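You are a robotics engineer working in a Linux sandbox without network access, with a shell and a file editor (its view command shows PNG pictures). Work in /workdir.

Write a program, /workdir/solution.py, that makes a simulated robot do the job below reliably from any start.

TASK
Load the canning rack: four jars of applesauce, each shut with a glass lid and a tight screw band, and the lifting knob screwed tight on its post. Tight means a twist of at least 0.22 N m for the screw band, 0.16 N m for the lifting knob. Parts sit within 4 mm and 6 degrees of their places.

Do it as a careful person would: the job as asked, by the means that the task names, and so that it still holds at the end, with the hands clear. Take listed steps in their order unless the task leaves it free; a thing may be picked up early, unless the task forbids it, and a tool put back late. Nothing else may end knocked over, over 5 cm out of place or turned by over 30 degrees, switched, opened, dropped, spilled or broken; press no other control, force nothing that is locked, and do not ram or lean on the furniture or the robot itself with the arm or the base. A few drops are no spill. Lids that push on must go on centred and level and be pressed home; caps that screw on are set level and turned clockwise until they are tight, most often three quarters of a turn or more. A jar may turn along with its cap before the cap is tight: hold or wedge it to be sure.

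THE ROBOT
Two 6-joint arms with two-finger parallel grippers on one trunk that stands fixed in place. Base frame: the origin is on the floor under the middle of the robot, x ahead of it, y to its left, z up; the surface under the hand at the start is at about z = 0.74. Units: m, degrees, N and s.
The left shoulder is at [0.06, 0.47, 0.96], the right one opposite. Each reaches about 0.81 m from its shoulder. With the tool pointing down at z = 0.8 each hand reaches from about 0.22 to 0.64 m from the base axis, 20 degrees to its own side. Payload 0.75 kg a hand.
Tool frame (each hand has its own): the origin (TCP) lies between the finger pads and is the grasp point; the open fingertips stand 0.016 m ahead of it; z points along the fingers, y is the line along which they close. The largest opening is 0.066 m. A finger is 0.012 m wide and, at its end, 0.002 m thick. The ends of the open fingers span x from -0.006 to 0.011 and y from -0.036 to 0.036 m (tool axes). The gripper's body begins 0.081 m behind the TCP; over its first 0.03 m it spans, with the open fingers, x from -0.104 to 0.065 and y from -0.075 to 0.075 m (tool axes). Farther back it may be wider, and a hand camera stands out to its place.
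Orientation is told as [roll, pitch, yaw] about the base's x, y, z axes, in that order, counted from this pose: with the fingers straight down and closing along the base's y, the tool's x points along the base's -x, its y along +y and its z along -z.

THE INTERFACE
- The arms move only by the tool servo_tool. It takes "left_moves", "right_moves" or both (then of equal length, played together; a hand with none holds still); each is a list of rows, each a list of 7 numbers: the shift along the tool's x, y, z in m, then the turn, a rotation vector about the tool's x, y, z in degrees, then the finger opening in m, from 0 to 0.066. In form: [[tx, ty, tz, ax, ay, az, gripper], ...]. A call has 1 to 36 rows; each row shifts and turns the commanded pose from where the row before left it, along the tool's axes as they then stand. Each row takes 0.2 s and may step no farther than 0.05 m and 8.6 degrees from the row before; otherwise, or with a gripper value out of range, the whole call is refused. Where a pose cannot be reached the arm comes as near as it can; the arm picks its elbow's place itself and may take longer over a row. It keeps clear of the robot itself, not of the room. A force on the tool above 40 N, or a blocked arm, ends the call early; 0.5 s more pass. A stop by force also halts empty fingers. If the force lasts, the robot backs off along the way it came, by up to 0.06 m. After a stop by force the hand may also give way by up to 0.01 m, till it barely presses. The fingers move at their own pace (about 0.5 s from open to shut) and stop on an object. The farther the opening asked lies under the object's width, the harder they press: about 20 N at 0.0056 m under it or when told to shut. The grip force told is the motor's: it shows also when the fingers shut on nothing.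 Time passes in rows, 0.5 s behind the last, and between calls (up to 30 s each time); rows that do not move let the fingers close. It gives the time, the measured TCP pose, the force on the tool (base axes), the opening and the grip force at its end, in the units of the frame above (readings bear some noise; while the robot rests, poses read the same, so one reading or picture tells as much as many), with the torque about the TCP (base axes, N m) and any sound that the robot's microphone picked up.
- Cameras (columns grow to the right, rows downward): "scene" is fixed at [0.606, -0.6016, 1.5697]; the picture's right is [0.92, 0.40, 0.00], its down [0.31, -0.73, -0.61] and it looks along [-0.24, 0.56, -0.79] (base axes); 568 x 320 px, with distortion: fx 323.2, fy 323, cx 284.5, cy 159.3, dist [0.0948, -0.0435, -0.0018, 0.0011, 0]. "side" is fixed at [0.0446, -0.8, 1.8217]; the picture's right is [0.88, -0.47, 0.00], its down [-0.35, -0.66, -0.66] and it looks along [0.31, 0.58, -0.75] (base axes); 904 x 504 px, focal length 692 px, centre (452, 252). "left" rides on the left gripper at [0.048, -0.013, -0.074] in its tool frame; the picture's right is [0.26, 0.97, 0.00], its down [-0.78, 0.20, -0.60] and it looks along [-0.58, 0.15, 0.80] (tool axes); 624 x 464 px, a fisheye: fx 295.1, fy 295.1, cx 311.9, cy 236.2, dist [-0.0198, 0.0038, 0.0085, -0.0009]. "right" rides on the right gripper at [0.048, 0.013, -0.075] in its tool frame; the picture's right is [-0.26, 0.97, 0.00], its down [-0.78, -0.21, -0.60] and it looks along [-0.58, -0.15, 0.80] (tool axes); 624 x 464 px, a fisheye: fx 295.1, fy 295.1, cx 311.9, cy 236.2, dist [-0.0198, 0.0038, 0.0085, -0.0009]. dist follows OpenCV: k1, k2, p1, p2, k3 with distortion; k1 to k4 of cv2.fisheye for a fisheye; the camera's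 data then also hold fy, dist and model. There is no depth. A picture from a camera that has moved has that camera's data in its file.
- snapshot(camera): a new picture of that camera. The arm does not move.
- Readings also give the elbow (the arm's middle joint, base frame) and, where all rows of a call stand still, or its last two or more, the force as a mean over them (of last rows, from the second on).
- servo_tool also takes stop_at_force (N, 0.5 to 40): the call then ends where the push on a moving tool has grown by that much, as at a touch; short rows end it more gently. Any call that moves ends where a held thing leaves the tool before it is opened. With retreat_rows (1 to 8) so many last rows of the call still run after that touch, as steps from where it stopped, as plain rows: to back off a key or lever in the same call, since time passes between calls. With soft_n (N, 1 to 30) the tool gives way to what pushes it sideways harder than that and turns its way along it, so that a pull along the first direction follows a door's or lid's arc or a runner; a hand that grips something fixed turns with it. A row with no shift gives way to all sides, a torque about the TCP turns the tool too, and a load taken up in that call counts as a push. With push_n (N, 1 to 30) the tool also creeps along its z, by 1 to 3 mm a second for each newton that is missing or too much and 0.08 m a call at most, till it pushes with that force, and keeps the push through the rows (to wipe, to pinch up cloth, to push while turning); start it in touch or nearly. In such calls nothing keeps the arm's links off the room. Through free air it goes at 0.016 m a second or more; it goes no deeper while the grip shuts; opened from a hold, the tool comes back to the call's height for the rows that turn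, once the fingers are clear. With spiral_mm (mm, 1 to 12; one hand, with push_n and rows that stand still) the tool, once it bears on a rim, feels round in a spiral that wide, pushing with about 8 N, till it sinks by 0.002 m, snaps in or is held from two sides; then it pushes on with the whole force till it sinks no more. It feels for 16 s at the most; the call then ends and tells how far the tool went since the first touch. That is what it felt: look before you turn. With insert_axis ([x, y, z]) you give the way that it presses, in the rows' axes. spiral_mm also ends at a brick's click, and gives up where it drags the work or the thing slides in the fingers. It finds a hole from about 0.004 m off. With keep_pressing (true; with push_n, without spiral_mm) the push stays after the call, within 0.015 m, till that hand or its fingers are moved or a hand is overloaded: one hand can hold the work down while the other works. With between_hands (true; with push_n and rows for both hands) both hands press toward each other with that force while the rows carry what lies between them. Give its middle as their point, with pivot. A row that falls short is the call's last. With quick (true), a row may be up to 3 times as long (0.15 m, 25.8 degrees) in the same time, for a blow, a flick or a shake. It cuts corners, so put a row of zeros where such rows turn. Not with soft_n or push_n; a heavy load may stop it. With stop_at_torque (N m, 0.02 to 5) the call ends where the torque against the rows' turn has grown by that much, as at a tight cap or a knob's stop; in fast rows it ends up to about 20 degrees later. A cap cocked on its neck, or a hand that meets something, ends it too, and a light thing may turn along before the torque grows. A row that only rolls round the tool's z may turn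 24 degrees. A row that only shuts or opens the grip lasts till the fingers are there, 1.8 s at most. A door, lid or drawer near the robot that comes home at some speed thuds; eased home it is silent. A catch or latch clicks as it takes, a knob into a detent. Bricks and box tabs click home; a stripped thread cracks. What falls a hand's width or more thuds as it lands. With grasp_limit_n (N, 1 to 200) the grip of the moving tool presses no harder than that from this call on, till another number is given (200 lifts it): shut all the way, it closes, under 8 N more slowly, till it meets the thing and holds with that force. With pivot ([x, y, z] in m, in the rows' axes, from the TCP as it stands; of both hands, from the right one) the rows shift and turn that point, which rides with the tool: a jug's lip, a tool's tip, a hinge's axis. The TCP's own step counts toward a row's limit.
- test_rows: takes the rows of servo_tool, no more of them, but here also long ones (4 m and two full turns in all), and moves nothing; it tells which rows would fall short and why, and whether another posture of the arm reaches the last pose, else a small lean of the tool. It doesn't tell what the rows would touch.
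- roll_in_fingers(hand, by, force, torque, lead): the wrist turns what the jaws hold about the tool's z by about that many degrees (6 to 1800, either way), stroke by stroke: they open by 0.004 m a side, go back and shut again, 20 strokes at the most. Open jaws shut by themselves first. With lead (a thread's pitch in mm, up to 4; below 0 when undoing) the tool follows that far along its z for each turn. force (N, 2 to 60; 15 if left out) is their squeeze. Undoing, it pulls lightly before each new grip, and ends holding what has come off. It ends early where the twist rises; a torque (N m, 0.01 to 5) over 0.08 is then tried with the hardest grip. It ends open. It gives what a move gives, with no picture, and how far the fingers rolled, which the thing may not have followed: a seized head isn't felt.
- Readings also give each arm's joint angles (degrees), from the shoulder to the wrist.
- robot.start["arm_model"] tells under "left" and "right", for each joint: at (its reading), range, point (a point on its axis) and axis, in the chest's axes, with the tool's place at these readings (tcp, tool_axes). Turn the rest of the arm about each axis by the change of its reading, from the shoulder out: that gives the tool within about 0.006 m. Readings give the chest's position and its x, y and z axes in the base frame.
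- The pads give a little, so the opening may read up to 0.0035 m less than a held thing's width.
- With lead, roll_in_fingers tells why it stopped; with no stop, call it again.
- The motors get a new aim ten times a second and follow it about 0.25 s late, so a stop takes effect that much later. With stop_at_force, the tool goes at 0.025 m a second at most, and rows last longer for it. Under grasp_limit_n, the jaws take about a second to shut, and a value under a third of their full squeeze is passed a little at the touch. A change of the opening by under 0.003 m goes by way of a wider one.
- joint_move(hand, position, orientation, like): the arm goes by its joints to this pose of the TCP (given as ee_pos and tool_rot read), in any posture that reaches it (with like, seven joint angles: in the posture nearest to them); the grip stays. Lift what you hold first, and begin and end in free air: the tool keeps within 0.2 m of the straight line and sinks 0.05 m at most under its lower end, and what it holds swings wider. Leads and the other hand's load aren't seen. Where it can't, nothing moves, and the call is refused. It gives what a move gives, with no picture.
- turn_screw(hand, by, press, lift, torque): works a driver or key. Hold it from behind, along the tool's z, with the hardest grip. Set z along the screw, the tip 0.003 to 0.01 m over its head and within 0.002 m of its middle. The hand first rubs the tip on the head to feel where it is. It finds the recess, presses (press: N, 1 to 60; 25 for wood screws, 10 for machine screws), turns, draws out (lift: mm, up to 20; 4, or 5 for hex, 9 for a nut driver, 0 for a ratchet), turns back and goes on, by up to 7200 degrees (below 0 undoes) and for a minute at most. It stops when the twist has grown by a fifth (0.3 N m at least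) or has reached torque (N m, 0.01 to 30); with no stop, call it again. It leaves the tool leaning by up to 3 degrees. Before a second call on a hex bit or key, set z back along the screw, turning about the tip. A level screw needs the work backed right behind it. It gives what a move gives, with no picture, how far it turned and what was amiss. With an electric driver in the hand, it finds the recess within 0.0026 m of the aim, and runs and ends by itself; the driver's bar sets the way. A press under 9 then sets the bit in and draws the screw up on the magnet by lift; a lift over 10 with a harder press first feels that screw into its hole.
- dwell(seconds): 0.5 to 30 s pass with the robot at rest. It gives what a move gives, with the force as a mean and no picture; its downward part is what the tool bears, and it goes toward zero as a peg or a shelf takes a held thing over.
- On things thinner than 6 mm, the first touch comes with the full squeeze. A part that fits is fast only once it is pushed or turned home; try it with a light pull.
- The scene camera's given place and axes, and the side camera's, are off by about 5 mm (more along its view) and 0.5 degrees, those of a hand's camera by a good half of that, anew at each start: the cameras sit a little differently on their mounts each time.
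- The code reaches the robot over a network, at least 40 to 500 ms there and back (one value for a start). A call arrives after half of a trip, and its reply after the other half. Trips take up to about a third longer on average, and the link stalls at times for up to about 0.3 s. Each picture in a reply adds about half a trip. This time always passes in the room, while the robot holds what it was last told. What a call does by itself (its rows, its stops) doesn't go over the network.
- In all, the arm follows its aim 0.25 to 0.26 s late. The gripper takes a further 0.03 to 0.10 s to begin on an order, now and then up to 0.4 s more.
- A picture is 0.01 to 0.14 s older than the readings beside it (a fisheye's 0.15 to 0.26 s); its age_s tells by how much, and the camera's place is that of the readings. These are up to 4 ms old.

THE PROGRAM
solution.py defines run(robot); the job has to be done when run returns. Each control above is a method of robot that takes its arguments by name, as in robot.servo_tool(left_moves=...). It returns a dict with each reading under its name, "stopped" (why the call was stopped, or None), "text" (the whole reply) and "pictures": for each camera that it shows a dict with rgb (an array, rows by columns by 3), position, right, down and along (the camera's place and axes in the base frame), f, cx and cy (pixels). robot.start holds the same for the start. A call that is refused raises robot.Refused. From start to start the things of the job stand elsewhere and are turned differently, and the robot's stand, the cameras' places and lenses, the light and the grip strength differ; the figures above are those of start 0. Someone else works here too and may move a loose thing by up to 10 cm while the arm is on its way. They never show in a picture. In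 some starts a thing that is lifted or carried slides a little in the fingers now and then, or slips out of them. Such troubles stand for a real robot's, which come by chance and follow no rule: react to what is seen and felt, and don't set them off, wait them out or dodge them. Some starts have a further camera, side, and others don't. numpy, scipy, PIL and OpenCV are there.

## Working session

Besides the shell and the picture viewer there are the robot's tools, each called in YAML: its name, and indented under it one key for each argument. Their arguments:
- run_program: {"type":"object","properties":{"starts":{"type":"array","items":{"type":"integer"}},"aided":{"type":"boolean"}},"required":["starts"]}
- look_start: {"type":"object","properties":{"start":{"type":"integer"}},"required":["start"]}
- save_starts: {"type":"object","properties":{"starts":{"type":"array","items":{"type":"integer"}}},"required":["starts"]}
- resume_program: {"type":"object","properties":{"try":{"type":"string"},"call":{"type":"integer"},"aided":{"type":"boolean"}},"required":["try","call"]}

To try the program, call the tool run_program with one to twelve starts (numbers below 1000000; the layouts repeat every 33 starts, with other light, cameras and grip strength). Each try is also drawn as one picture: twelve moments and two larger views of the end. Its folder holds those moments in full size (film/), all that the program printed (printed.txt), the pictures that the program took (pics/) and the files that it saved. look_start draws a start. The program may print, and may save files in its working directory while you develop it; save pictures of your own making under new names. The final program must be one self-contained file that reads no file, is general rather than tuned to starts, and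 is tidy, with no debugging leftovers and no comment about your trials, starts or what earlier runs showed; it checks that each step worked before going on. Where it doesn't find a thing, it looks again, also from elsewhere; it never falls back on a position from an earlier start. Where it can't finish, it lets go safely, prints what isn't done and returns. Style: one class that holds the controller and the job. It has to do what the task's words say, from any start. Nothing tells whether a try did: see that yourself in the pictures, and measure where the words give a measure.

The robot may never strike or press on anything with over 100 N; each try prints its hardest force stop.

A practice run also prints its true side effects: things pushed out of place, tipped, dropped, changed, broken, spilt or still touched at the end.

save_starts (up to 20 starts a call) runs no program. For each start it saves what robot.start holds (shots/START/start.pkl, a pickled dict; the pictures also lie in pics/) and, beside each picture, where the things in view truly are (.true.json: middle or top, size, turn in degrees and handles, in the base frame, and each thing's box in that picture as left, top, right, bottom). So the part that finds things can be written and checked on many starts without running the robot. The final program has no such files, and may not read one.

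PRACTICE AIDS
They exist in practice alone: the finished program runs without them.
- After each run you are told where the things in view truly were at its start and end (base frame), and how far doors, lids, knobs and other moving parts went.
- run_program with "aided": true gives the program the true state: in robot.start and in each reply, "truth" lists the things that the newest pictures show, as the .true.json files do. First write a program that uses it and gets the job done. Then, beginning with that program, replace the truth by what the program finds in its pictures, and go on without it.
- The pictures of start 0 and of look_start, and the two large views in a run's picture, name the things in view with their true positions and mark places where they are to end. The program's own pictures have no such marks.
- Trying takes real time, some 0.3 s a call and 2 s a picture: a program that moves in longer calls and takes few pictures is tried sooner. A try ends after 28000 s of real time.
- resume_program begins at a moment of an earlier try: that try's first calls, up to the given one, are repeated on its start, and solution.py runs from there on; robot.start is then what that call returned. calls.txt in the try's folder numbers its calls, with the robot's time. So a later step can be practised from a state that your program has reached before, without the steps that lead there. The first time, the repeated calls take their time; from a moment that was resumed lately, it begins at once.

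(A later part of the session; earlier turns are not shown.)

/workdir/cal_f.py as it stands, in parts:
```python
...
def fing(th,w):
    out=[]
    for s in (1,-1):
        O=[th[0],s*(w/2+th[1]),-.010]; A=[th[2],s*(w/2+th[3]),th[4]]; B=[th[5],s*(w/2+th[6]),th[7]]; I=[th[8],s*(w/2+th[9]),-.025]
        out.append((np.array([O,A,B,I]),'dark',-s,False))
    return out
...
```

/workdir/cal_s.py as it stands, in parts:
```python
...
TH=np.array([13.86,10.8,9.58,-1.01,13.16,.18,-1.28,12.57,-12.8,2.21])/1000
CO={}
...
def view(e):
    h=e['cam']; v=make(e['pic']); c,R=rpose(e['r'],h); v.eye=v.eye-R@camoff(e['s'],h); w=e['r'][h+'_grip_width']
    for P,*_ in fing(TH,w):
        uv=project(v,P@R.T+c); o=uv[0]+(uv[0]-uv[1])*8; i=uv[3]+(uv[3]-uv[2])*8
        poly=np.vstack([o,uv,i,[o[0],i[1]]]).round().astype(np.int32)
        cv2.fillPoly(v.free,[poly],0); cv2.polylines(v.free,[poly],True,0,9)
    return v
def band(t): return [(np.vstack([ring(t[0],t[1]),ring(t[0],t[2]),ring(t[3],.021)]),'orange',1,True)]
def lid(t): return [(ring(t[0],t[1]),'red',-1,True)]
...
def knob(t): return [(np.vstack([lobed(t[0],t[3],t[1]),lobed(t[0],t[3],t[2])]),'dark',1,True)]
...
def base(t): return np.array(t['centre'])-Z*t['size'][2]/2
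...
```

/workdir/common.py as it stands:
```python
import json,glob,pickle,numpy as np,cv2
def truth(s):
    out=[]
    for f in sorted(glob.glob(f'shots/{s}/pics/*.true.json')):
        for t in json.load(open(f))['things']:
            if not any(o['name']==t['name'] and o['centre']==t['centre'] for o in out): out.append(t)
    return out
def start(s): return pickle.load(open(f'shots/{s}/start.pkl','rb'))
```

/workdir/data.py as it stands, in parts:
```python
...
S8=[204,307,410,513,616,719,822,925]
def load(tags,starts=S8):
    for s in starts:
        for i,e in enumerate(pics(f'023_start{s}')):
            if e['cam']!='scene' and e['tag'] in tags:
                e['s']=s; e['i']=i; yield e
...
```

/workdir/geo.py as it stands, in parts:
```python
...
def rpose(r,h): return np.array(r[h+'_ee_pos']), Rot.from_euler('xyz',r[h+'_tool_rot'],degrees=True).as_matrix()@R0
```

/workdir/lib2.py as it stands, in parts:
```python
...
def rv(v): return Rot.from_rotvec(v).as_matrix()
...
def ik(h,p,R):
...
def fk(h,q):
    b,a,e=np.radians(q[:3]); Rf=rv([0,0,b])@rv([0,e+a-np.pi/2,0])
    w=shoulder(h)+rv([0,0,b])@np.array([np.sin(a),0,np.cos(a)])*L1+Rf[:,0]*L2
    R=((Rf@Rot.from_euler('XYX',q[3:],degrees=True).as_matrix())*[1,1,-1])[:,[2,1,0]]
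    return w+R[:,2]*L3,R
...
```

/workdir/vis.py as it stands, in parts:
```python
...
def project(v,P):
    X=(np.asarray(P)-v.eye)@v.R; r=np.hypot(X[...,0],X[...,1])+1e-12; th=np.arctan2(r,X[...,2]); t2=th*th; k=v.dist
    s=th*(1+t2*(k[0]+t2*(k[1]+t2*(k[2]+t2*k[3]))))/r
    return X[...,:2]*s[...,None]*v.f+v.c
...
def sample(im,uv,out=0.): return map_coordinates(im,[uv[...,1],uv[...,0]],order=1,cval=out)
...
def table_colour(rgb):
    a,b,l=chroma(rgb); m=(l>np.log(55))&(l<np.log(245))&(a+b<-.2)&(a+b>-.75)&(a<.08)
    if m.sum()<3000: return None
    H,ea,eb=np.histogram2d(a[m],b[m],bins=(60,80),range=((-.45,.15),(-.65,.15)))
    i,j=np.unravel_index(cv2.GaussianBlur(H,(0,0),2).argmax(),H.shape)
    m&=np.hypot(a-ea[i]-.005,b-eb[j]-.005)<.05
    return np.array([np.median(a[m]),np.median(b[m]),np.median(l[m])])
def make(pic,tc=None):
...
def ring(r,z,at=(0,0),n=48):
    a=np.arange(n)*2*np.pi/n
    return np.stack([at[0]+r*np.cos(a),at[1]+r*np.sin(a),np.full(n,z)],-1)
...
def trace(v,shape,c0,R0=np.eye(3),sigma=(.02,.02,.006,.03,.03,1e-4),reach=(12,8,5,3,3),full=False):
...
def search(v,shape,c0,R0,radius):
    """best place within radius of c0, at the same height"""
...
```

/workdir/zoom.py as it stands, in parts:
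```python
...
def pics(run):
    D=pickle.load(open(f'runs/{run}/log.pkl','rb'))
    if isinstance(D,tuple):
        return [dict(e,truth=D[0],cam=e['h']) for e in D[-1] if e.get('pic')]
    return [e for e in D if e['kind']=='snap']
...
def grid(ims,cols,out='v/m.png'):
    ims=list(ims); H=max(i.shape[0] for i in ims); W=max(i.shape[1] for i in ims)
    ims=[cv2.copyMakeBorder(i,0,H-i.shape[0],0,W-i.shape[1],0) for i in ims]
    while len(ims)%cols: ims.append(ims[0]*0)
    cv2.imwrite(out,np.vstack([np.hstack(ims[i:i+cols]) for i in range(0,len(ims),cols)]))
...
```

View /workdir/v/m.png

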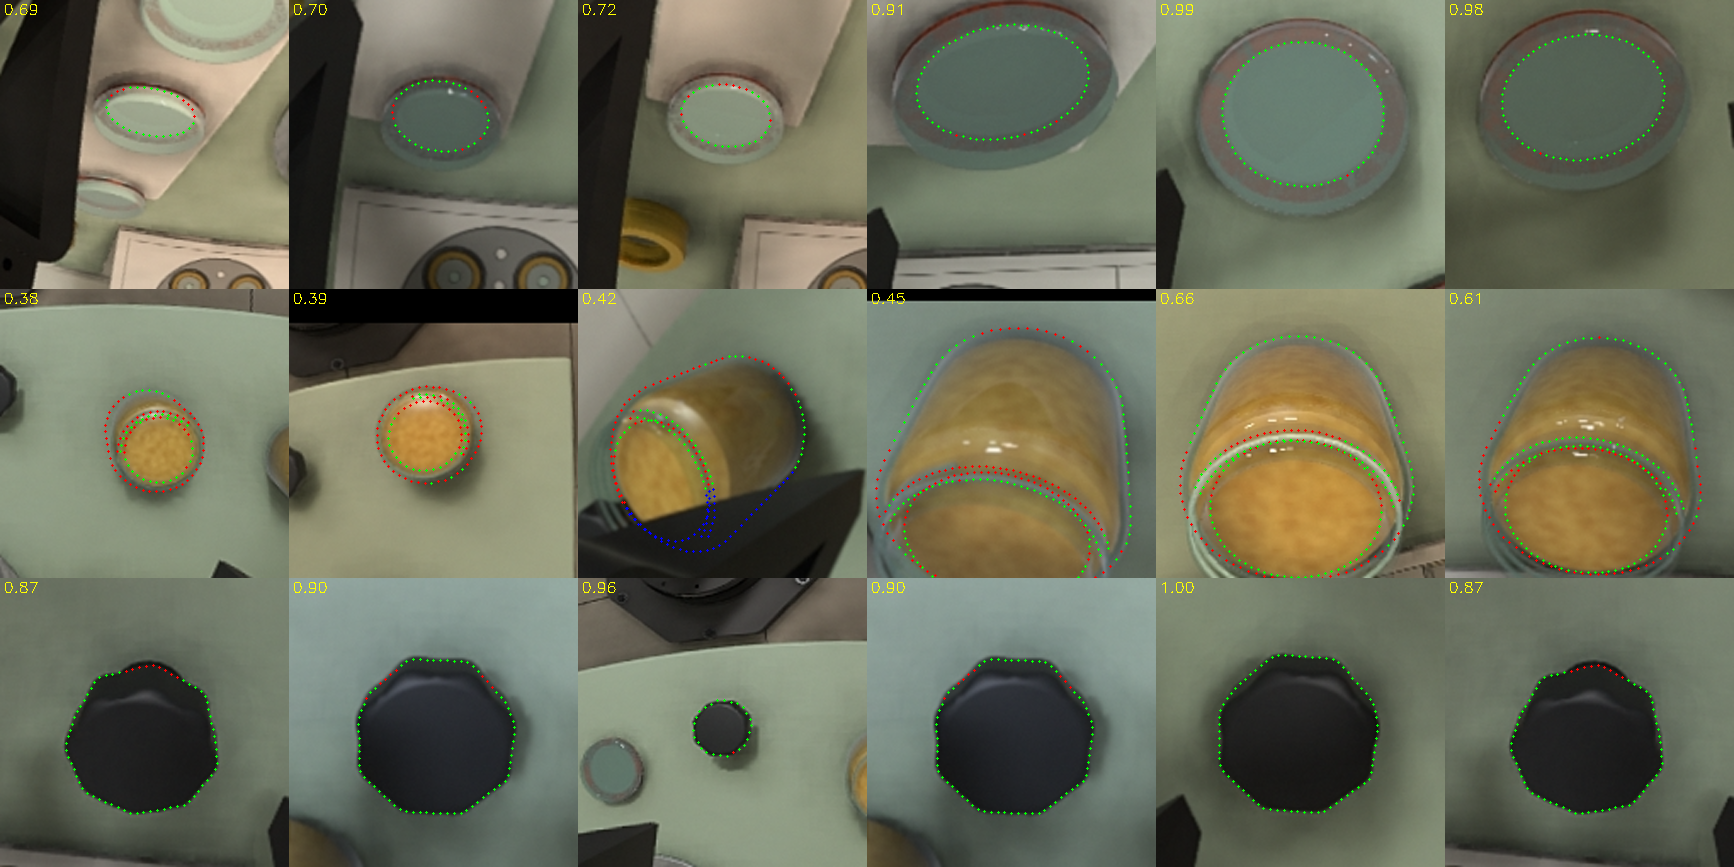

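```bash
cd /workdir
cat > obs.py <<'E'
from cal_s import *
import cal_s,glob
from lib2 import ik,fk
SH={'screw band':(band([.02774,-.00047,.01756,.0267]),.012),'glass lid':(lid([.01887,.00674]),.00674),'preserving jar':([(ring(.01976,.058),'sauce',1,True)],.058),'lifting knob':(knob([.01646,.02295,.0346,.00128]),.03)}
out=[]
for run in [f'023_start{s}' for s in S8]+['007_start2','007_start40','007_start119']:
    P=[e for e in pics(run) if e['cam'] in('left','right')]; s=run
    for h in('left','right'):
        D=[]
        for e in P:
            if e['cam']==h and e['r'][h+'_grip_width']>.065 and len(D)<9:
                v=make(e['pic']); c,R=rpose(e['r'],h); o=trace(v,fing(TH,.066),c,R,sigma=(.01,.01,.006,1e-4,1e-4,1e-4),reach=(16,10,6,4,3,3)); D.append(R.T@(o.at-c))
        CO[s,h]=np.median(D,0)
    for i,e in enumerate(P):
        e['s']=s; h=e['cam']
        try: v=view(e)
        except Exception: continue
        p,R=rpose(e['r'],h); O=[]
        for t in e['truth']:
            if t['name'] in SH and t['tilt']==0:
                sh,z=SH[t['name']]; c=base(t); uv=project(v,c+Z*z); d=np.linalg.norm(c-v.eye)
                if d>.42 or sample(v.free,uv[None])[0]<.99: continue
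                c1=search(v,sh,c,np.eye(3),.03)
                o=max([trace(v,sh,c1,rv(Z*a),sigma=(.02,.02,.01,.04,.04,.2),reach=(5,4,3,3)) for a in((0,.26,.52) if 'knob' in t['name'] else (0,))],key=lambda o:o.score)
                if o.score>.75 and o.seen>.8: O.append((t['name'],c+Z*z,R.T@(o.at+o.R[:,2]*z-p),R.T@o.R[:,2]))
        out.append(dict(s=s,h=h,i=i,tag=e.get('tag'),p=p,R=R,eye=R.T@(v.eye-p),O=O,q=ik(h,p,R),ja=e['r'][h+'_joint angles']))
    print(run,len(P),sum(len(o['O']) for o in out if o['s']==s))
pickle.dump(out,open('obs.pkl','wb'))
E
time python obs.py
```

```text
023_start204 52 100
023_start307 52 86
023_start410 52 110
023_start513 52 95
023_start616 52 101
023_start719 52 91
023_start822 52 125
023_start925 52 105
007_start2 50 111
007_start40 50 133Traceback (most recent call last):
  File "/workdir/obs.py", line 12, in <module>
    v=make(e['pic']); c,R=rpose(e['r'],h); o=trace(v,fing(TH,.066),c,R,sigma=(.01,.01,.006,1e-4,1e-4,1e-4),reach=(16,10,6,4,3,3)); D.append(R.T@(o.at-c))
  File "/workdir/vis.py", line 32, in make
    v.a,v.b,v.l=a-tc[0],b-tc[1],l-tc[2]
                  ~~^^^
TypeError: 'NoneType' object is not subscriptable

real	0m24.871s
user	0m23.952s
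sys	0m1.000s
```

```bash
cd /workdir; cat > t1.py <<'E'
from cal_s import *
from common import start
T=[]
for s in range(33):
    r=start(s)
    for h in('left','right'):
        tc=table_colour(r['pictures'][h]['rgb']); T.append(tc if tc is not None else [np.nan]*3)
T=np.array(T); print(np.nanmin(T,0),np.nanmax(T,0),np.isnan(T).any(1).sum(), np.sort(T[:,0]+T[:,1])[[0,1,2,-3,-2,-1]],np.sort(T[:,0]-T[:,1])[[0,1,2,-3,-2,-1]])
P=pics('007_start119'); ims=[]
for e in P:
    tc=table_colour(e['pic']['rgb'])
    if tc is None: ims.append(cv2.cvtColor(np.asarray(e['pic']['rgb']),cv2.COLOR_RGB2BGR)[::2,::2])
print(len(ims),[np.round(table_colour(e['pic']['rgb']),2) for e in P if table_colour(e['pic']['rgb']) is not None][::8]); grid(ims[:4],4)
E
python t1.py
```

```text
[-0.15966272 -0.27042508  4.678343  ] [ 0.06472278 -0.08074093  5.3243876 ] 0 [-0.29443026 -0.27601624 -0.27106    -0.20729876 -0.20652866 -0.2057023 ] [-0.07806396 -0.0460844  -0.04491425  0.24656224  0.25349188  0.33514786]
8 [array([-0.11, -0.1 ,  4.67], dtype=float32), array([-0.11, -0.1 ,  4.73], dtype=float32), array([-0.19, -0.02,  4.55], dtype=float32), array([-0.1 , -0.11,  4.5 ], dtype=float32), array([-0.1 , -0.11,  4.54], dtype=float32), array([-0.1 , -0.1 ,  4.61], dtype=float32)]
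```

View /workdir/v/m.png

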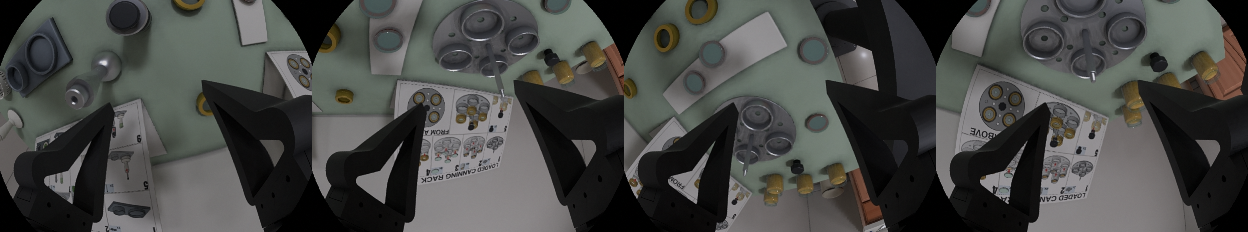

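```bash
cd /workdir; sed -i 's/(a+b<-.2)&(a+b>-.75)&(a<.08)/(a+b<-.1)\&(a+b>-.75)\&(a<.15)/; s/m.sum()<3000/m.sum()<500/' vis.py; sed -i 's/^P=pics.*/sys.exit()/' t1.py; python t1.py; time python obs.py
cat > kin.py <<'E'
import pickle,numpy as np
from lib2 import ik,fk,rv,logm,L1,L2,L3
from scipy.optimize import least_squares
np.set_printoptions(precision=2,suppress=True,linewidth=200)
D=[o for o in pickle.load(open('obs.pkl','rb')) if o['O']]
def grav(q):
    b,a,e,r,w,_=np.radians(q); p,R=fk('left',q); t=np.hypot(*R[:2,2])*np.sign(R[:2,2]@[np.cos(b),np.sin(b)])
    return np.sin(a),np.sin(a+e),t
def res(o,dq,cam,h):
    p,R=fk(h,o['q']+dq); out=[]
    for n,c,m,nz in o['O']:
        pred=R.T@(c-p)-o['eye']; meas=m-o['eye']; meas=rv(np.radians(cam))@meas
        u=meas/np.linalg.norm(meas); d=pred-meas; lat=d-u*(d@u)
        out.append(np.r_[lat*1000*.2/np.linalg.norm(meas),.15*(d@u)*1000*.2/np.linalg.norm(meas)])
    return np.array(out)
if __name__=='__main__':
  for key in sorted({(o['s'],o['h']) for o in D}):
    G=[o for o in D if (o['s'],o['h'])==key]; line=f'{key[0][4:]:9s}{key[1][0]} '
    for model in (0,1,2):
        def f(x):
            r=[]
            for o in G:
                dq=x[:6]*(model>0)
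                if model>1:
                    g=grav(o['q']); dq=dq+np.array([0,x[9]*(g[0]*.6+g[1]*.3+g[2]*.1),x[10]*(g[1]*.75+g[2]*.25),0,x[11]*g[2],0])
                r.append(res(o,dq,x[6:9]*(model>0),key[1]))
            return np.r_[np.vstack(r).ravel(),x[:6]/3,x[6:9]/.3,x[9:]/3]
        s=least_squares(f,np.zeros(12),loss='soft_l1'); r=s.fun[:-12].reshape(-1,4)
        line+='%.2f '%np.median(np.linalg.norm(r[:,:3],axis=1))
        if model==1: x1=s.x
    print(line,len(r),x1[:6],s.x)
E
time python kin.py
```

```text
[-0.15947723 -0.2524228   4.7492037 ] [ 0.07417727 -0.06783724  5.324138  ] 0 [-0.29443026 -0.27601624 -0.27105713 -0.17637062 -0.17100811 -0.16999817] [-0.07814741 -0.05671597 -0.04510021  0.24564695  0.2584815   0.3183527 ]
023_start204 52 101
023_start307 52 86
023_start410 52 110
023_start513 52 96
023_start616 52 101
023_start719 52 91
023_start822 52 124
023_start925 52 108
007_start2 50 111
007_start40 50 133
007_start119 50 131
start119 l 2.81 0.84 0.74  52 [ 0.11 -0.47  0.42 -0.66 -0.62  0.14] [ 0.09 -1.08 -0.01 -0.6  -0.94  0.15  0.14  0.26  0.07  0.63  1.12  0.16]
start119 r 2.62 0.59 0.51  79 [ 0.2  -0.03  0.1  -0.24 -0.51  0.6 ] [ 0.18 -1.1   0.89 -0.16 -1.04  0.6  -0.17 -0.2  -0.18  1.06 -0.19 -0.  ]
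start2   l 4.80 0.61 0.60  40 [ 0.39  0.17 -0.39 -0.15  1.29 -1.7 ] [ 0.4  -0.04  0.14 -0.2   1.11 -1.67 -0.02 -0.06 -0.05  0.13 -0.5   0.38]
start2   r 11.87 0.80 0.78  71 [ 1.08  0.47 -0.72 -3.7   0.76  3.69] [ 1.08  0.51 -0.81 -3.69  0.73  3.68 -0.02  0.17 -0.13 -0.13  0.12  0.48]
start40  l 8.12 0.99 0.84  57 [ 0.5  -0.45  0.47 -1.57 -0.76  3.91] [ 0.51 -0.72 -0.86 -1.59 -0.87  3.94  0.44 -0.1  -0.02  0.11  2.18 -0.47]
start40  r 8.34 0.45 0.42  76 [ 1.12  0.02 -0.12 -2.76 -0.02 -4.05] [ 1.11  0.04 -1.25 -2.72 -0.08 -4.06 -0.23 -0.13 -0.08 -0.18  1.73 -0.4 ]
start204 l 8.14 0.72 0.70  33 [-1.44  0.38 -0.37  3.81 -0.   -1.76] [-1.45 -0.44 -1.08  3.79 -0.75 -1.82  0.03 -0.19  0.22  0.31  2.24 -0.31]
start204 r 5.83 1.06 1.02  68 [ 0.51 -0.07  0.43 -1.1  -1.   -0.18] [ 0.55 -1.17  1.   -1.11 -1.64  0.15 -0.39 -0.04 -0.57  1.12 -0.17  0.03]
start307 l 12.77 0.77 0.63  36 [ 1.71 -0.63  0.82 -5.15 -0.8   1.95] [ 1.71 -1.37  1.11 -5.14 -0.79  1.92  0.12 -0.11  0.02  1.12 -0.46 -0.44]
start307 r 9.78 1.37 1.12  50 [-0.18 -0.33  0.83  1.64 -1.43  2.5 ] [-0.05 -1.55  1.58  1.29 -2.35  2.99 -0.44 -0.24 -0.46  1.03 -0.19  0.62]
start410 l 8.61 0.63 0.61  57 [ 0.51 -0.46  0.77 -1.52 -0.76 -3.47] [ 0.52 -1.12  1.45 -1.63 -0.96 -3.42 -0.11 -0.03  0.03  0.71 -0.72  0.26]
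start410 r 7.64 0.96 0.75  53 [-0.65 -0.09  0.14  2.31  0.07  2.16] [-0.55 -0.93  0.67  2.12 -0.63  2.54 -0.36 -0.14 -0.29  0.72 -0.13  0.48]
start513 l 6.43 0.49 0.51  29 [ 0.74 -0.55  0.9  -2.19 -0.86 -1.29] [ 0.72 -0.94  0.39 -2.16 -1.1  -1.28 -0.16  0.17  0.04  0.24  1.16 -0.51]
start513 r 11.00 1.82 1.56  67 [-0.52 -0.15  0.5   2.1  -0.91  0.36] [-0.53 -2.33  2.02  2.05 -2.3   2.15 -0.48 -0.38 -2.51  2.39 -1.23  0.57]
start616 l 7.20 0.75 0.73  41 [ 0.97 -0.05 -0.39 -1.93  2.24  0.88] [ 0.96 -0.14 -0.12 -1.94  2.24  0.88  0.25 -0.08 -0.16  0.13 -0.4   0.19]
start616 r 12.52 1.16 0.93  60 [-1.13 -0.06  0.26  3.52  0.26  4.05] [-1.02 -1.47  1.11  3.19 -0.83  4.53  0.03 -0.1  -0.12  1.46 -0.49 -0.18]
start719 l 8.71 1.01 0.94  32 [ 0.04 -0.15 -0.01  0.32  1.71  2.38] [ 0.05  0.21 -0.11  0.3   1.78  2.37 -0.18 -0.04 -0.01 -0.32 -0.08  0.46]
start719 r 7.81 0.60 0.62  59 [-1.05 -0.2  -0.03  3.06  0.88 -1.93] [-1.05 -0.26  0.07  3.11  1.04 -2.    0.04  0.2   1.25  0.19 -0.39  0.01]
start822 l 4.36 0.55 0.56  35 [-0.47  0.06 -0.14  1.22  0.69 -0.65] [-0.48  0.47 -0.09  1.21  0.73 -0.68 -0.27 -0.02  0.19 -0.43 -0.23  0.48]
start822 r 3.77 0.52 0.50  89 [-0.62 -0.17  0.09  1.78  0.57 -0.95] [-0.63 -0.72  0.48  1.8   0.31 -0.75  0.15  0.05  0.12  0.66 -0.43  0.04]
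start925 l 5.46 0.82 0.68  32 [ 0.63  0.04 -0.43 -1.91  0.9  -1.62] [ 0.6  -0.11 -1.36 -1.86  0.4  -1.63  0.13 -0.08 -0.   -0.21  2.07 -0.58]
start925 r 2.74 0.40 0.40  76 [ 0.34  0.05 -0.27 -0.84  0.77  1.53] [ 0.34 -0.12 -0.1  -0.86  0.75  1.55  0.04  0.11 -0.08  0.23 -0.29  0.38]
real	0m26.818s
user	0m25.940s
sys	0m1.064s

real	0m16.898s
user	0m17.019s
sys	0m0.032s
```

```bash
cd /workdir
cat > kin2.py <<'E'
from kin import *
from scipy.sparse import lil_matrix
keys=sorted({(o['s'],o['h']) for o in D}); G=[[o for o in D if (o['s'],o['h'])==k] for k in keys]
NC=12
def flex(q,c):
    g=grav(q); p,R=fk('left',q); b,a,e,r,w,t=np.radians(q)
    return np.array([0,c[0]*(g[0]*.6+g[1]*.3+g[2]*.1),c[1]*(g[1]*.75+g[2]*.25),c[3]*np.sin(a+e)*np.sin(r)*np.sin(w),c[2]*g[2],0])
def f1(k,x,c):
    sg=1 if keys[k][1]=='left' else -1
    r=np.vstack([res(dict(o,eye=o['eye']),x[:6]+flex(o['q'],c),x[6:9],keys[k][1]) for o in G[k]])
    return np.r_[r.ravel(),x[:6]/3,x[6:9]/.3]
X=np.zeros((len(keys),9)); c=np.zeros(4)
for it in range(5):
    H=np.eye(4)*.01; g=np.zeros(4); med=[]; L=[]
    for k in range(len(keys)):
        r=f1(k,X[k],c); A=np.stack([(f1(k,X[k]+1e-4*e,c)-r)/1e-4 for e in np.eye(9)],1); B=np.stack([(f1(k,X[k],c+1e-4*e)-r)/1e-4 for e in np.eye(4)],1)
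        n=np.linalg.norm(r[:-9].reshape(-1,4),axis=1); W=np.r_[np.repeat(1/(1+(n/(1.5 if it>1 else 20))**2),4),np.ones(9)]
        Hi=np.linalg.inv(A.T@(A*W[:,None])); Hab=A.T@(B*W[:,None]); ga=A.T@(W*r)
        H+=B.T@(B*W[:,None])-Hab.T@Hi@Hab; g+=B.T@(W*r)-Hab.T@Hi@ga; L.append((Hi,Hab,ga)); med.append(np.median(np.linalg.norm(r[:-9].reshape(-1,4)[:,:3],axis=1)))
    dc=-np.linalg.solve(H,g); c+=dc
    for k,(Hi,Hab,ga) in enumerate(L): X[k]-=Hi@(ga+Hab@dc)
    print(c,np.sqrt(np.diag(np.linalg.inv(H))),np.array(med))
print(X); print(X.mean(0),X.std(0)); print(np.corrcoef(X[:,:6].T))
pickle.dump((keys,X,c),open('kin.pkl','wb'))
for k in (13,9,15):
  for o in G[k][:60]:
    r=res(o,X[k,:6]+flex(o['q'],c),X[k,6:],keys[k][1])
    if np.linalg.norm(r.mean(0)[:3])>1.5: print(keys[k],o['tag'],len(r),o['q'],r.mean(0),r.std(0))
E
time python kin2.py
```

```text
[ 0.69 -0.14  0.24  0.46] [0.06 0.1  0.06 0.25] [ 2.81  2.62  4.8  11.87  8.12  8.34  8.14  5.83 12.77  9.78  8.61  7.64  6.43 11.    7.2  12.52  8.71  7.81  4.36  3.77  5.46  2.74]
[ 0.69 -0.21  0.24  0.51] [0.06 0.09 0.05 0.24] [0.73 0.55 0.79 1.04 1.06 0.66 1.06 0.95 0.77 1.27 0.7  0.91 0.58 2.06 0.8  1.01 1.18 0.9  0.72 0.61 0.93 0.54]
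[ 0.61 -0.17  0.21  0.58] [0.07 0.11 0.07 0.28] [0.72 0.55 0.77 0.86 0.94 0.46 0.97 0.98 0.68 1.45 0.61 0.73 0.55 2.01 0.69 1.05 1.32 0.85 0.72 0.56 0.9  0.49]
[ 0.58 -0.17  0.21  0.59] [0.07 0.11 0.07 0.28] [0.75 0.54 0.76 0.83 0.88 0.45 0.74 0.96 0.64 1.24 0.6  0.68 0.5  1.81 0.69 0.92 1.19 0.83 0.72 0.54 0.87 0.46]
[ 0.57 -0.17  0.21  0.61] [0.07 0.11 0.07 0.28] [0.76 0.54 0.74 0.82 0.84 0.45 0.7  0.93 0.67 1.11 0.63 0.67 0.5  1.51 0.7  0.9  1.17 0.82 0.72 0.53 0.83 0.44]
[[ 0.08 -0.98  0.81 -0.62 -0.87  0.14  0.1   0.24  0.03]
 [ 0.2  -0.63  0.59 -0.23 -0.83  0.59 -0.23 -0.16 -0.12]
 [ 0.38 -0.43  0.06 -0.14  1.02 -1.75  0.01 -0.09 -0.02]
 [ 1.12 -0.19 -0.13 -3.73  0.37  3.67 -0.01  0.1  -0.08]
 [ 0.47 -1.06  0.89 -1.67 -1.    3.79  0.28  0.05  0.05]
 [ 1.13 -0.52  0.32 -2.75 -0.32 -4.03 -0.21 -0.04 -0.1 ]
 [-1.42 -0.48  0.42  3.75 -0.56 -1.65  0.04 -0.1   0.1 ]
 [ 0.59 -0.69  0.92 -1.02 -1.6  -0.19 -0.33 -0.2  -0.19]
 [ 1.65 -1.11  1.07 -5.1  -1.02  1.84  0.1  -0.12 -0.02]
 [ 0.12 -1.12  1.45  1.26 -2.39  2.95 -0.24 -0.21 -0.16]
 [ 0.49 -1.11  1.21 -1.53 -1.17 -3.45 -0.06  0.06 -0.01]
 [-0.53 -0.73  0.58  2.17 -0.52  2.4  -0.3  -0.19 -0.14]
 [ 0.72 -1.24  1.44 -2.22 -1.19 -1.25 -0.23  0.16 -0.01]
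 [-0.15 -1.26  1.58  1.87 -2.77  0.47 -0.47 -0.47 -0.21]
 [ 0.9  -0.71  0.08 -1.93  1.95  0.76  0.13 -0.06 -0.09]
 [-1.02 -0.8   0.75  3.18 -0.61  4.4  -0.1  -0.33  0.05]
 [ 0.03 -0.69  0.21  0.3   1.66  2.34 -0.18  0.08  0.02]
 [-1.11 -0.78  0.32  3.05  0.57 -1.03  0.05  0.48  0.26]
 [-0.48 -0.61  0.3   1.2   0.41 -0.6  -0.32  0.07  0.14]
 [-0.61 -0.77  0.49  1.72  0.04 -0.67  0.08  0.17  0.1 ]
 [ 0.63 -0.69  0.18 -1.98  0.48 -1.65  0.02 -0.02  0.  ]
 [ 0.36 -0.53  0.08 -0.93  0.35  1.65  0.05  0.43 -0.14]]
[ 0.16 -0.78  0.62 -0.24 -0.36  0.4  -0.08 -0.01 -0.02] [0.76 0.28 0.49 2.28 1.15 2.25 0.18 0.22 0.11]
[[ 1.   -0.07  0.03 -0.97  0.01 -0.03]
 [-0.07  1.   -0.89  0.02  0.63 -0.05]
 [ 0.03 -0.89  1.    0.04 -0.88  0.04]
 [-0.97  0.02  0.04  1.   -0.08  0.05]
 [ 0.01  0.63 -0.88 -0.08  1.   -0.06]
 [-0.03 -0.05  0.04  0.05 -0.06  1.  ]]
('023_start513', 'right') survey 3 [25.77 31.34 65.03 -3.78 69.39 14.19] [-0.84 -1.19 -0.38  0.04] [0.57 0.07 0.19 0.22]
('023_start513', 'right') survey 2 [58.49 45.87 39.35  0.02 95.23 29.39] [0.15 2.38 0.33 0.1 ] [0.23 0.47 0.33 0.29]
('023_start513', 'right') hi glass lid 1 [53.64 38.06 90.16  0.38 51.97 -0.4 ] [-3.77  5.33 -0.19  0.2 ] [0. 0. 0. 0.]
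('023_start513', 'right') lo glass lid 1 [53.63 41.94 91.07 -0.13 47.29  0.32] [-4.03  7.3  -0.23  0.28] [0. 0. 0. 0.]
('023_start513', 'right') hi glass lid 1 [30.1  50.59 65.55 -0.22 64.25  0.3 ] [ 2.4   0.13  0.74 -0.  ] [0. 0. 0. 0.]
('023_start513', 'right') lo glass lid 2 [30.05 53.34 67.03  0.35 59.93 -0.22] [2.19 0.06 0.89 0.09] [2.17 0.17 0.92 0.23]
('023_start513', 'right') hi glass lid 1 [25.8  71.33 24.98  0.21 81.9  -0.13] [ 8.09 -2.34  2.02 -0.32] [0. 0. 0. 0.]
('023_start513', 'right') lo glass lid 1 [25.76 72.81 28.64 -0.21 76.35  0.21] [ 7.8  -2.86  2.65 -0.61] [0. 0. 0. 0.]
('023_start513', 'right') hi screw band 3 [ 35.28  17.74 121.62  -0.15  40.64   0.1 ] [-1.75  2.69 -0.18  0.49] [0.27 0.96 1.46 0.49]
('023_start513', 'right') lo screw band 2 [ 35.21  23.99 122.86   0.    32.85  -0.19] [-1.57  4.23  1.41  0.16] [0.49 1.15 1.   0.34]
('023_start513', 'right') hi screw band 3 [18.67 55.14 57.61 -0.   67.55 -0.23] [ 3.05 -2.88  1.01  0.03] [1.33 0.23 0.76 0.21]
('023_start513', 'right') lo screw band 2 [18.63 58.15 58.44  0.   63.5   0.03] [ 3.62 -3.42  1.17 -0.06] [2.19 0.68 0.66 0.27]
('023_start513', 'right') hi screw band 1 [14.48 71.56 26.89  0.17 67.64  0.11] [ 7.82 -7.1   0.87 -0.37] [0. 0. 0. 0.]
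('023_start513', 'right') lo screw band 1 [14.49 74.44 27.75 -0.14 63.8  -0.24] [ 8.79 -8.54  2.05 -0.68] [0. 0. 0. 0.]
('023_start513', 'right') hi lifting knob 1 [63.21 51.69 60.51  0.   67.8   0.01] [-4.22  5.86 -0.13  0.49] [0. 0. 0. 0.]
('023_start513', 'right') lo lifting knob 1 [62.88 54.81 62.33  0.11 62.76  0.03] [-5.73  8.84 -0.46  0.51] [0. 0. 0. 0.]
('023_start513', 'right') hi well 2 [39.71 64.03 28.78  0.01 80.19 -0.1 ] [ 2.1  -0.38 -0.41 -0.35] [0.33 0.02 0.16 0.31]
('023_start513', 'right') hi post 1 [46.14 60.55 27.28  0.08 84.28  0.13] [ 0.5  -1.2  -1.23  0.02] [0. 0. 0. 0.]
('023_start307', 'right') hi glass lid 1 [35.43 73.71 26.74 -0.16 48.05  0.13] [ 2.26 -4.77 -0.38 -0.91] [0. 0. 0. 0.]
('023_start307', 'right') hi screw band 1 [28.97 61.34 45.42 -0.1  73.34  0.2 ] [ 3.07 -3.17  0.61  0.08] [0. 0. 0. 0.]
('023_start307', 'right') lo screw band 1 [28.88 63.44 47.43  0.11 68.63 -0.16] [ 3.02 -3.86  0.66 -0.06] [0. 0. 0. 0.]
('023_start307', 'right') hi screw band 2 [21.7  71.28 26.63 -0.1  72.29  0.03] [ 3.28 -2.35  0.76  0.24] [2.13 2.32 0.14 0.36]
('023_start307', 'right') lo screw band 1 [21.91 73.11 28.94  0.14 67.66 -0.24] [ 6.33 -5.57  1.49 -0.32] [0. 0. 0. 0.]
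('023_start307', 'right') lo well 1 [50.28 69.06 32.61  0.14 48.33 -0.11] [-0.53 -2.06 -2.95  0.15] [0. 0. 0. 0.]
('023_start616', 'right') hi glass lid 1 [59.14 45.57 76.61  0.   57.93  0.04] [1.21 1.   0.55 0.39] [0. 0. 0. 0.]
('023_start616', 'right') lo glass lid 1 [59.01 48.83 77.27 -0.12 53.9  -0.02] [1.58 1.77 0.92 0.23] [0. 0. 0. 0.]
('023_start616', 'right') lo screw band 1 [12.03 75.35 29.42  0.11 47.33 -0.22] [ 4.81 -2.02  1.51  0.32] [0. 0. 0. 0.]
('023_start616', 'right') lo screw band 2 [13.   56.46 61.95 -0.23 61.59  0.  ] [ 2.05 -1.11  1.34  0.01] [1.45 0.54 0.2  0.42]
('023_start616', 'right') hi lifting knob 2 [64.58 55.6  53.9   0.11 70.7  -0.25] [2.02 0.91 0.56 0.36] [0.23 0.1  0.21 0.1 ]
('023_start616', 'right') lo lifting knob 2 [64.62 58.41 55.13 -0.11 66.36 -0.13] [2.4  2.34 1.2  0.4 ] [0.49 0.2  0.01 0.11]
real	0m6.370s
user	0m6.526s
sys	0m0.044s
```

```bash
cd /workdir; cat > kin3.py <<'E'
from kin import *
keys,X,c=pickle.load(open('kin.pkl','rb'))
def flex(q):
    g=grav(q); return np.array([0,.57*(g[0]*.6+g[1]*.3+g[2]*.1),0,0,.2*g[2],0])
def res2(o,dq,cam,h,base,eye,brot):
    p,R=fk(h,o['q']+dq); sh=np.array([.06,.47 if h=='left' else -.47,.96]); Rb=rv(np.radians(brot)); p=sh+Rb@(p-sh)+base/1000; R=Rb@R; out=[]
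    for n,c,m,nz in o['O']:
        pred=R.T@(c-p)-o['eye']-eye/1000; meas=m-o['eye']; meas=rv(np.radians(cam))@meas
        u=meas/np.linalg.norm(meas); d=pred-meas; lat=d-u*(d@u)
        out.append(np.r_[lat*1000*.2/np.linalg.norm(meas),.15*(d@u)*1000*.2/np.linalg.norm(meas)])
    return np.array(out)
sets=dict(none=[],base=[9,10,11],eye=[12,13,14],brot=[15,16],scale=[17,18,19,20,21,22])
for k in (13,9,15,16,4,7,3,11):
    key=keys[k]; G=[o for o in D if (o['s'],o['h'])==key]
    for o in G: o['fl']=flex(o['q'])
    for nm,ex in sets.items():
        idx=list(range(9))+ex
        def f(y):
            x=np.zeros(23); x[idx]=y
            r=[res2(o,x[:6]+o['fl']+x[17:]*(o['q']-[0,50,60,0,60,0])/100,x[6:9],key[1],x[9:12],x[12:15],[x[15],x[16],0]) for o in G]
            return np.r_[np.vstack(r).ravel(),x[:6]/3,x[6:9]/.3,x[9:]/5]
        s=least_squares(f,np.zeros(len(idx)),loss='soft_l1'); r=np.linalg.norm(s.fun[:-23].reshape(-1,4)[:,:3],axis=1)
        print(key[0][9:],key[1][0],'%-5s'%nm,np.percentile(r,[50,90]),s.x[9:])
E
time python kin3.py
```

```text
513 r none  [1.81 5.41] []
513 r base  [0.6  1.29] [-12.1    0.73  -1.73]
513 r eye   [1.05 3.51] [8.77 6.01 4.59]
513 r brot  [1.55 3.61] [-0.79  2.79]
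513 r scale [1.25 3.34] [ 1.94  1.84  0.16  2.3  -0.15  1.14]
307 r none  [1.3  2.72] []
307 r base  [0.44 0.92] [-6.72 -0.06 -0.67]
307 r eye   [0.71 2.28] [5.99 5.07 2.93]
307 r brot  [1.07 1.7 ] [-0.53  1.27]
307 r scale [0.9  2.07] [ 0.85  0.06 -0.28  3.13 -0.3   1.31]
616 r none  [1.   2.12] []
616 r base  [0.74 1.61] [-1.63 -1.9   0.6 ]
616 r eye   [0.82 2.18] [3.8  0.79 1.05]
616 r brot  [0.76 1.94] [-0.4   0.25]
616 r scale [0.7  1.63] [ 0.42  0.67 -0.    0.1  -0.   -0.84]
719 l none  [1.03 2.18] []
719 l base  [0.52 1.8 ] [5.84 0.33 1.7 ]
719 l eye   [0.86 2.02] [-2.64  1.72 -3.56]
719 l brot  [0.97 1.61] [-0.74 -1.65]
719 l scale [0.88 1.92] [-0.98 -0.15  0.41 -3.49 -0.07  0.61]
40 l none  [0.83 1.87] []
40 l base  [0.78 1.81] [-3.34 -2.16 -0.22]
40 l eye   [0.8  1.78] [2.72 0.1  0.88]
40 l brot  [0.73 1.5 ] [-0.87  0.01]
40 l scale [0.87 1.59] [-0.12 -2.62 -1.98  0.24 -0.74  0.37]
204 r none  [1.03 1.78] []
204 r base  [0.65 1.28] [-3.27  0.03  0.07]
204 r eye   [0.47 1.1 ] [4.02 4.55 4.56]
204 r brot  [0.93 1.82] [-0.24  0.36]
204 r scale [0.72 1.63] [ 0.35  0.14 -0.23  2.26  0.43 -0.49]
2 r none  [0.84 1.36] []
2 r base  [0.5  0.86] [3.04 3.05 0.55]
2 r eye   [0.77 1.29] [-1.34  2.04 -1.83]
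2 r brot  [0.51 0.98] [ 0.79 -0.96]
2 r scale [0.52 0.88] [-0.89 -0.37  0.22 -2.04 -0.17 -0.05]
410 r none  [0.66 1.62] []
410 r base  [0.45 0.73] [-4.22  0.73 -1.72]
410 r eye   [0.59 1.38] [2.11 3.39 1.43]
410 r brot  [0.44 1.03] [-0.41  1.41]
410 r scale [0.47 1.19] [ 1.02  0.13 -0.07  1.85 -0.31  0.62]
real	0m16.863s
user	0m16.922s
sys	0m0.055s
```

```bash
cd /workdir; cat > kin2.py <<'E'
from kin import *
keys=sorted({(o['s'],o['h']) for o in D}); G=[[o for o in D if (o['s'],o['h'])==k] for k in keys]
def flex(q,c):
    g=grav(q); b,a,e,r,w,t=np.radians(q)
    return np.array([0,c[0]*(g[0]*.6+g[1]*.3+g[2]*.1),c[1]*(g[1]*.75+g[2]*.25),c[3]*np.sin(a+e)*np.sin(r)*np.sin(w),c[2]*g[2],0])
def res2(o,dq,cam,h,base):
    p,R=fk(h,o['q']+dq); p=p+base/1000; out=[]
    for n,c,m,nz in o['O']:
        pred=R.T@(c-p)-o['eye']; meas=m-o['eye']; meas=rv(np.radians(cam))@meas
        u=meas/np.linalg.norm(meas); d=pred-meas; lat=d-u*(d@u)
        out.append(np.r_[lat*1000*.2/np.linalg.norm(meas),.15*(d@u)*1000*.2/np.linalg.norm(meas)])
    return np.array(out)
def f1(k,x,c):
    r=np.vstack([res2(o,x[:6]+flex(o['q'],c),x[6:9],keys[k][1],x[9:]) for o in G[k]])
    return np.r_[r.ravel(),x[:6]/3,x[6:9]/.3,x[9:]/10]
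X=np.zeros((len(keys),12)); c=np.zeros(4)
for it in range(6):
    H=np.eye(4)*.01; g=np.zeros(4); med=[]; L=[]
    for k in range(len(keys)):
        r=f1(k,X[k],c); A=np.stack([(f1(k,X[k]+1e-4*e,c)-r)/1e-4 for e in np.eye(12)],1); B=np.stack([(f1(k,X[k],c+1e-4*e)-r)/1e-4 for e in np.eye(4)],1)
        n=np.linalg.norm(r[:-12].reshape(-1,4),axis=1); W=np.r_[np.repeat(4/(1+(n/(1.5 if it>1 else 20))**2),4),np.ones(12)]
        Hi=np.linalg.inv(A.T@(A*W[:,None])); Hab=A.T@(B*W[:,None]); ga=A.T@(W*r)
        H+=B.T@(B*W[:,None])-Hab.T@Hi@Hab; g+=B.T@(W*r)-Hab.T@Hi@ga; L.append((Hi,Hab,ga)); med.append(np.percentile(np.linalg.norm(r[:-12].reshape(-1,4)[:,:3],axis=1),[50,90]))
    dc=-np.linalg.solve(H,g); c+=dc
    for k,(Hi,Hab,ga) in enumerate(L): X[k]-=Hi@(ga+Hab@dc)
print(c,np.sqrt(np.diag(np.linalg.inv(H))),'\n',np.array(med).T)
print(X); print(X.mean(0),X.std(0))
pickle.dump((keys,X,c),open('kin.pkl','wb'))
I=[0,1,2,3,4,5,9,10,11]; Y=X[:,I]*np.array([[1,1,1,1,1,1,1,1,1] if k[1]=='left' else [-1,1,1,-1,1,-1,1,-1,1] for k in keys]); print(np.corrcoef(Y.T)); print(Y.mean(0))
for k in range(0,22,3):
    o=G[k][0]; print(np.array(o['ja'])[[0,1,3,4,5,6]]-o['q'])
E
time python kin2.py
```

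```text
[ 0.67 -0.35  0.2  -0.04] [0.07 0.06 0.03 0.14] 
 [[0.6  0.43 0.6  0.46 0.72 0.37 0.48 0.62 0.52 0.43 0.55 0.42 0.48 0.48 0.54 0.59 0.52 0.42 0.39 0.43 0.76 0.33]
 [1.48 0.81 1.04 0.82 1.95 0.62 1.61 1.29 1.7  0.83 1.62 0.69 1.27 1.24 1.29 1.54 1.41 0.9  0.94 1.02 1.32 0.73]]
[[  0.21  -0.82   0.59  -0.48  -0.86   0.13   0.04   0.36   0.08  -2.61  -0.7   -0.03]
 [  0.12  -0.77   0.57  -0.28  -0.83   0.74  -0.26  -0.17  -0.31  -1.85  -0.58  -1.35]
 [  0.3   -0.77   0.45  -0.19   1.22  -1.72  -0.01  -0.17  -0.08   2.05  -0.93  -1.14]
 [  1.23  -0.54   0.58  -3.88   0.57   4.23   0.03  -0.1   -0.31   3.04   3.18  -0.  ]
 [  0.79  -0.91   0.81  -1.41  -0.96   4.01   0.48  -0.    -0.16  -3.23  -2.67   1.09]
 [  1.    -0.77   0.31  -2.93  -0.09  -3.98  -0.17  -0.11  -0.16  -1.79   1.79  -2.84]
 [ -1.07  -0.72  -0.13   4.07   0.33  -1.1    0.09  -0.11  -0.11  -3.33  -4.37  -4.41]
 [  0.37  -0.57   0.52  -1.04  -1.5   -0.05  -0.27  -0.12  -0.52  -3.33   0.03  -0.46]
 [  1.71  -1.04   0.63  -5.24  -0.75   2.23   0.1   -0.28  -0.09  -2.58   2.02  -1.39]
 [ -0.41  -0.8    0.48   1.13  -1.95   2.35  -0.51  -0.17   0.04  -6.85  -0.06  -0.91]
 [  0.47  -1.13   1.19  -1.61  -1.23  -3.74  -0.22   0.09   0.3   -0.9    1.06  -0.37]
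 [ -0.75  -0.8    0.16   1.96  -0.42   2.22  -0.27  -0.01   0.07  -4.4    0.57  -1.87]
 [  0.93  -1.41   0.82  -1.94  -0.62  -1.03  -0.19   0.26  -0.03  -3.51  -0.96  -4.81]
 [ -0.77  -0.59   0.05   1.86  -2.84  -0.62  -0.14  -0.13   0.19 -12.07   0.72  -1.81]
 [  0.71  -1.17   0.25  -1.98   2.22   0.64   0.24   0.02  -0.06   2.95   1.19  -4.13]
 [ -0.91  -0.66   0.5    3.04  -0.61   4.76  -0.23  -0.25  -0.29  -1.46  -2.18   0.07]
 [ -0.05  -0.94   0.99   0.09   1.93   2.51   0.14  -0.03  -0.11   6.4   -0.03   0.99]
 [ -0.98  -1.02   0.48   3.12   1.26  -0.97  -0.18   0.06   0.22   3.07  -0.94  -1.85]
 [ -0.26  -1.09   0.34   1.47   1.11  -0.44   0.     0.01   0.17  -0.65  -3.1   -4.04]
 [ -0.6   -0.9    0.6    1.83   0.5   -0.7    0.04  -0.16   0.05   1.38  -0.05  -0.78]
 [  0.81  -1.15   0.37  -1.77   0.87  -1.41   0.22  -0.03  -0.18  -0.51  -2.72  -3.35]
 [  0.26  -0.67   0.26  -0.81   0.77   1.58   0.04   0.15  -0.16   1.37   1.07  -0.66]]
[ 0.14 -0.88  0.49 -0.23 -0.09  0.44 -0.05 -0.04 -0.07 -1.31 -0.35 -1.55] [0.77 0.22 0.29 2.31 1.25 2.3  0.21 0.15 0.19 3.81 1.79 1.68]
[[ 1.   -0.5   0.24 -0.99 -0.17  0.09 -0.19  0.61  0.03]
 [-0.5   1.   -0.39  0.45 -0.31 -0.17 -0.22 -0.13  0.48]
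 [ 0.24 -0.39  1.   -0.28 -0.05  0.03  0.33  0.36  0.51]
 [-0.99  0.45 -0.28  1.    0.18 -0.07  0.14 -0.72 -0.1 ]
 [-0.17 -0.31 -0.05  0.18  1.    0.09  0.88 -0.15 -0.23]
 [ 0.09 -0.17  0.03 -0.07  0.09  1.    0.02 -0.05 -0.01]
 [-0.19 -0.22  0.33  0.14  0.88  0.02  1.    0.07  0.15]
 [ 0.61 -0.13  0.36 -0.72 -0.15 -0.05  0.07  1.    0.29]
 [ 0.03  0.48  0.51 -0.1  -0.23 -0.01  0.15  0.29  1.  ]]
[ 0.27 -0.88  0.49 -0.59 -0.09 -0.43 -1.31 -0.67 -1.55]
[ 46.64 -11.23  11.21  -0.54   0.05 -12.27]
[  0.01 -11.25  11.25   0.01   0.1   -0.03]
[107.82 -11.26  11.28  -0.01   0.02 107.61]
[ -0.06 -11.26  11.17   0.01   0.03  -0.05]
[111.17 -11.19  11.01   0.2    0.17 110.98]
[ -0.06 -11.23  11.17   0.     0.01  -0.08]
[112.79 -11.11  10.92   0.03   0.23 112.59]
[ -0.02 -11.22  11.2    0.01   0.04  -0.01]
real	0m7.696s
user	0m7.819s
sys	0m0.027s
```

```bash
cd /workdir
cat lay.py | head -40; python - <<'E'
import cv2; print(cv2.imread('/workdir/v/lay.png').shape)
E
```

```text
from common import *
import numpy as np, cv2
W=[]
for s in range(33):
    im=np.full((330,400,3),255,np.uint8); k=330
    def P(x,y): return (int(200-y*k),int(320-x*k+0))
    for sy in(.47,-.47):
        cv2.circle(im,P(.06,sy),int(.57*k),(200,200,200),1); cv2.circle(im,P(.06,sy),int(.70*k),(230,230,230),1)
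    for t in truth(s):
        n=t['name']; c=t['centre']
        col={'canning rack':(0,0,0),'preserving jar':(0,120,255),'glass lid':(200,150,0),'screw band':(0,180,180),'lifting knob':(255,0,255)}.get(n,(0,160,0))
        r={'canning rack':.104,'preserving jar':.028,'glass lid':.024,'screw band':.0285,'lifting knob':.018}.get(n,.01)
        cv2.circle(im,P(c[0],c[1]),int(r*k),col,-1 if n!='canning rack' else 1)
        if n=='canning rack':
            cv2.line(im,P(c[0]-.24,.6),P(c[0]-.24,-.6),(150,150,255),1)
    cv2.putText(im,str(s),(5,20),0,.7,(0,0,0),2); cv2.rectangle(im,(0,0),(399,329),(0,0,0))
    W.append(im[:270])
W+= [W[0]*0+255]*2
cv2.imwrite('v/lay.png',np.vstack([np.hstack(W[i:i+5]) for i in range(0,35,5)]))
print([t for t in truth(0)])
(1890, 2000, 3)
```

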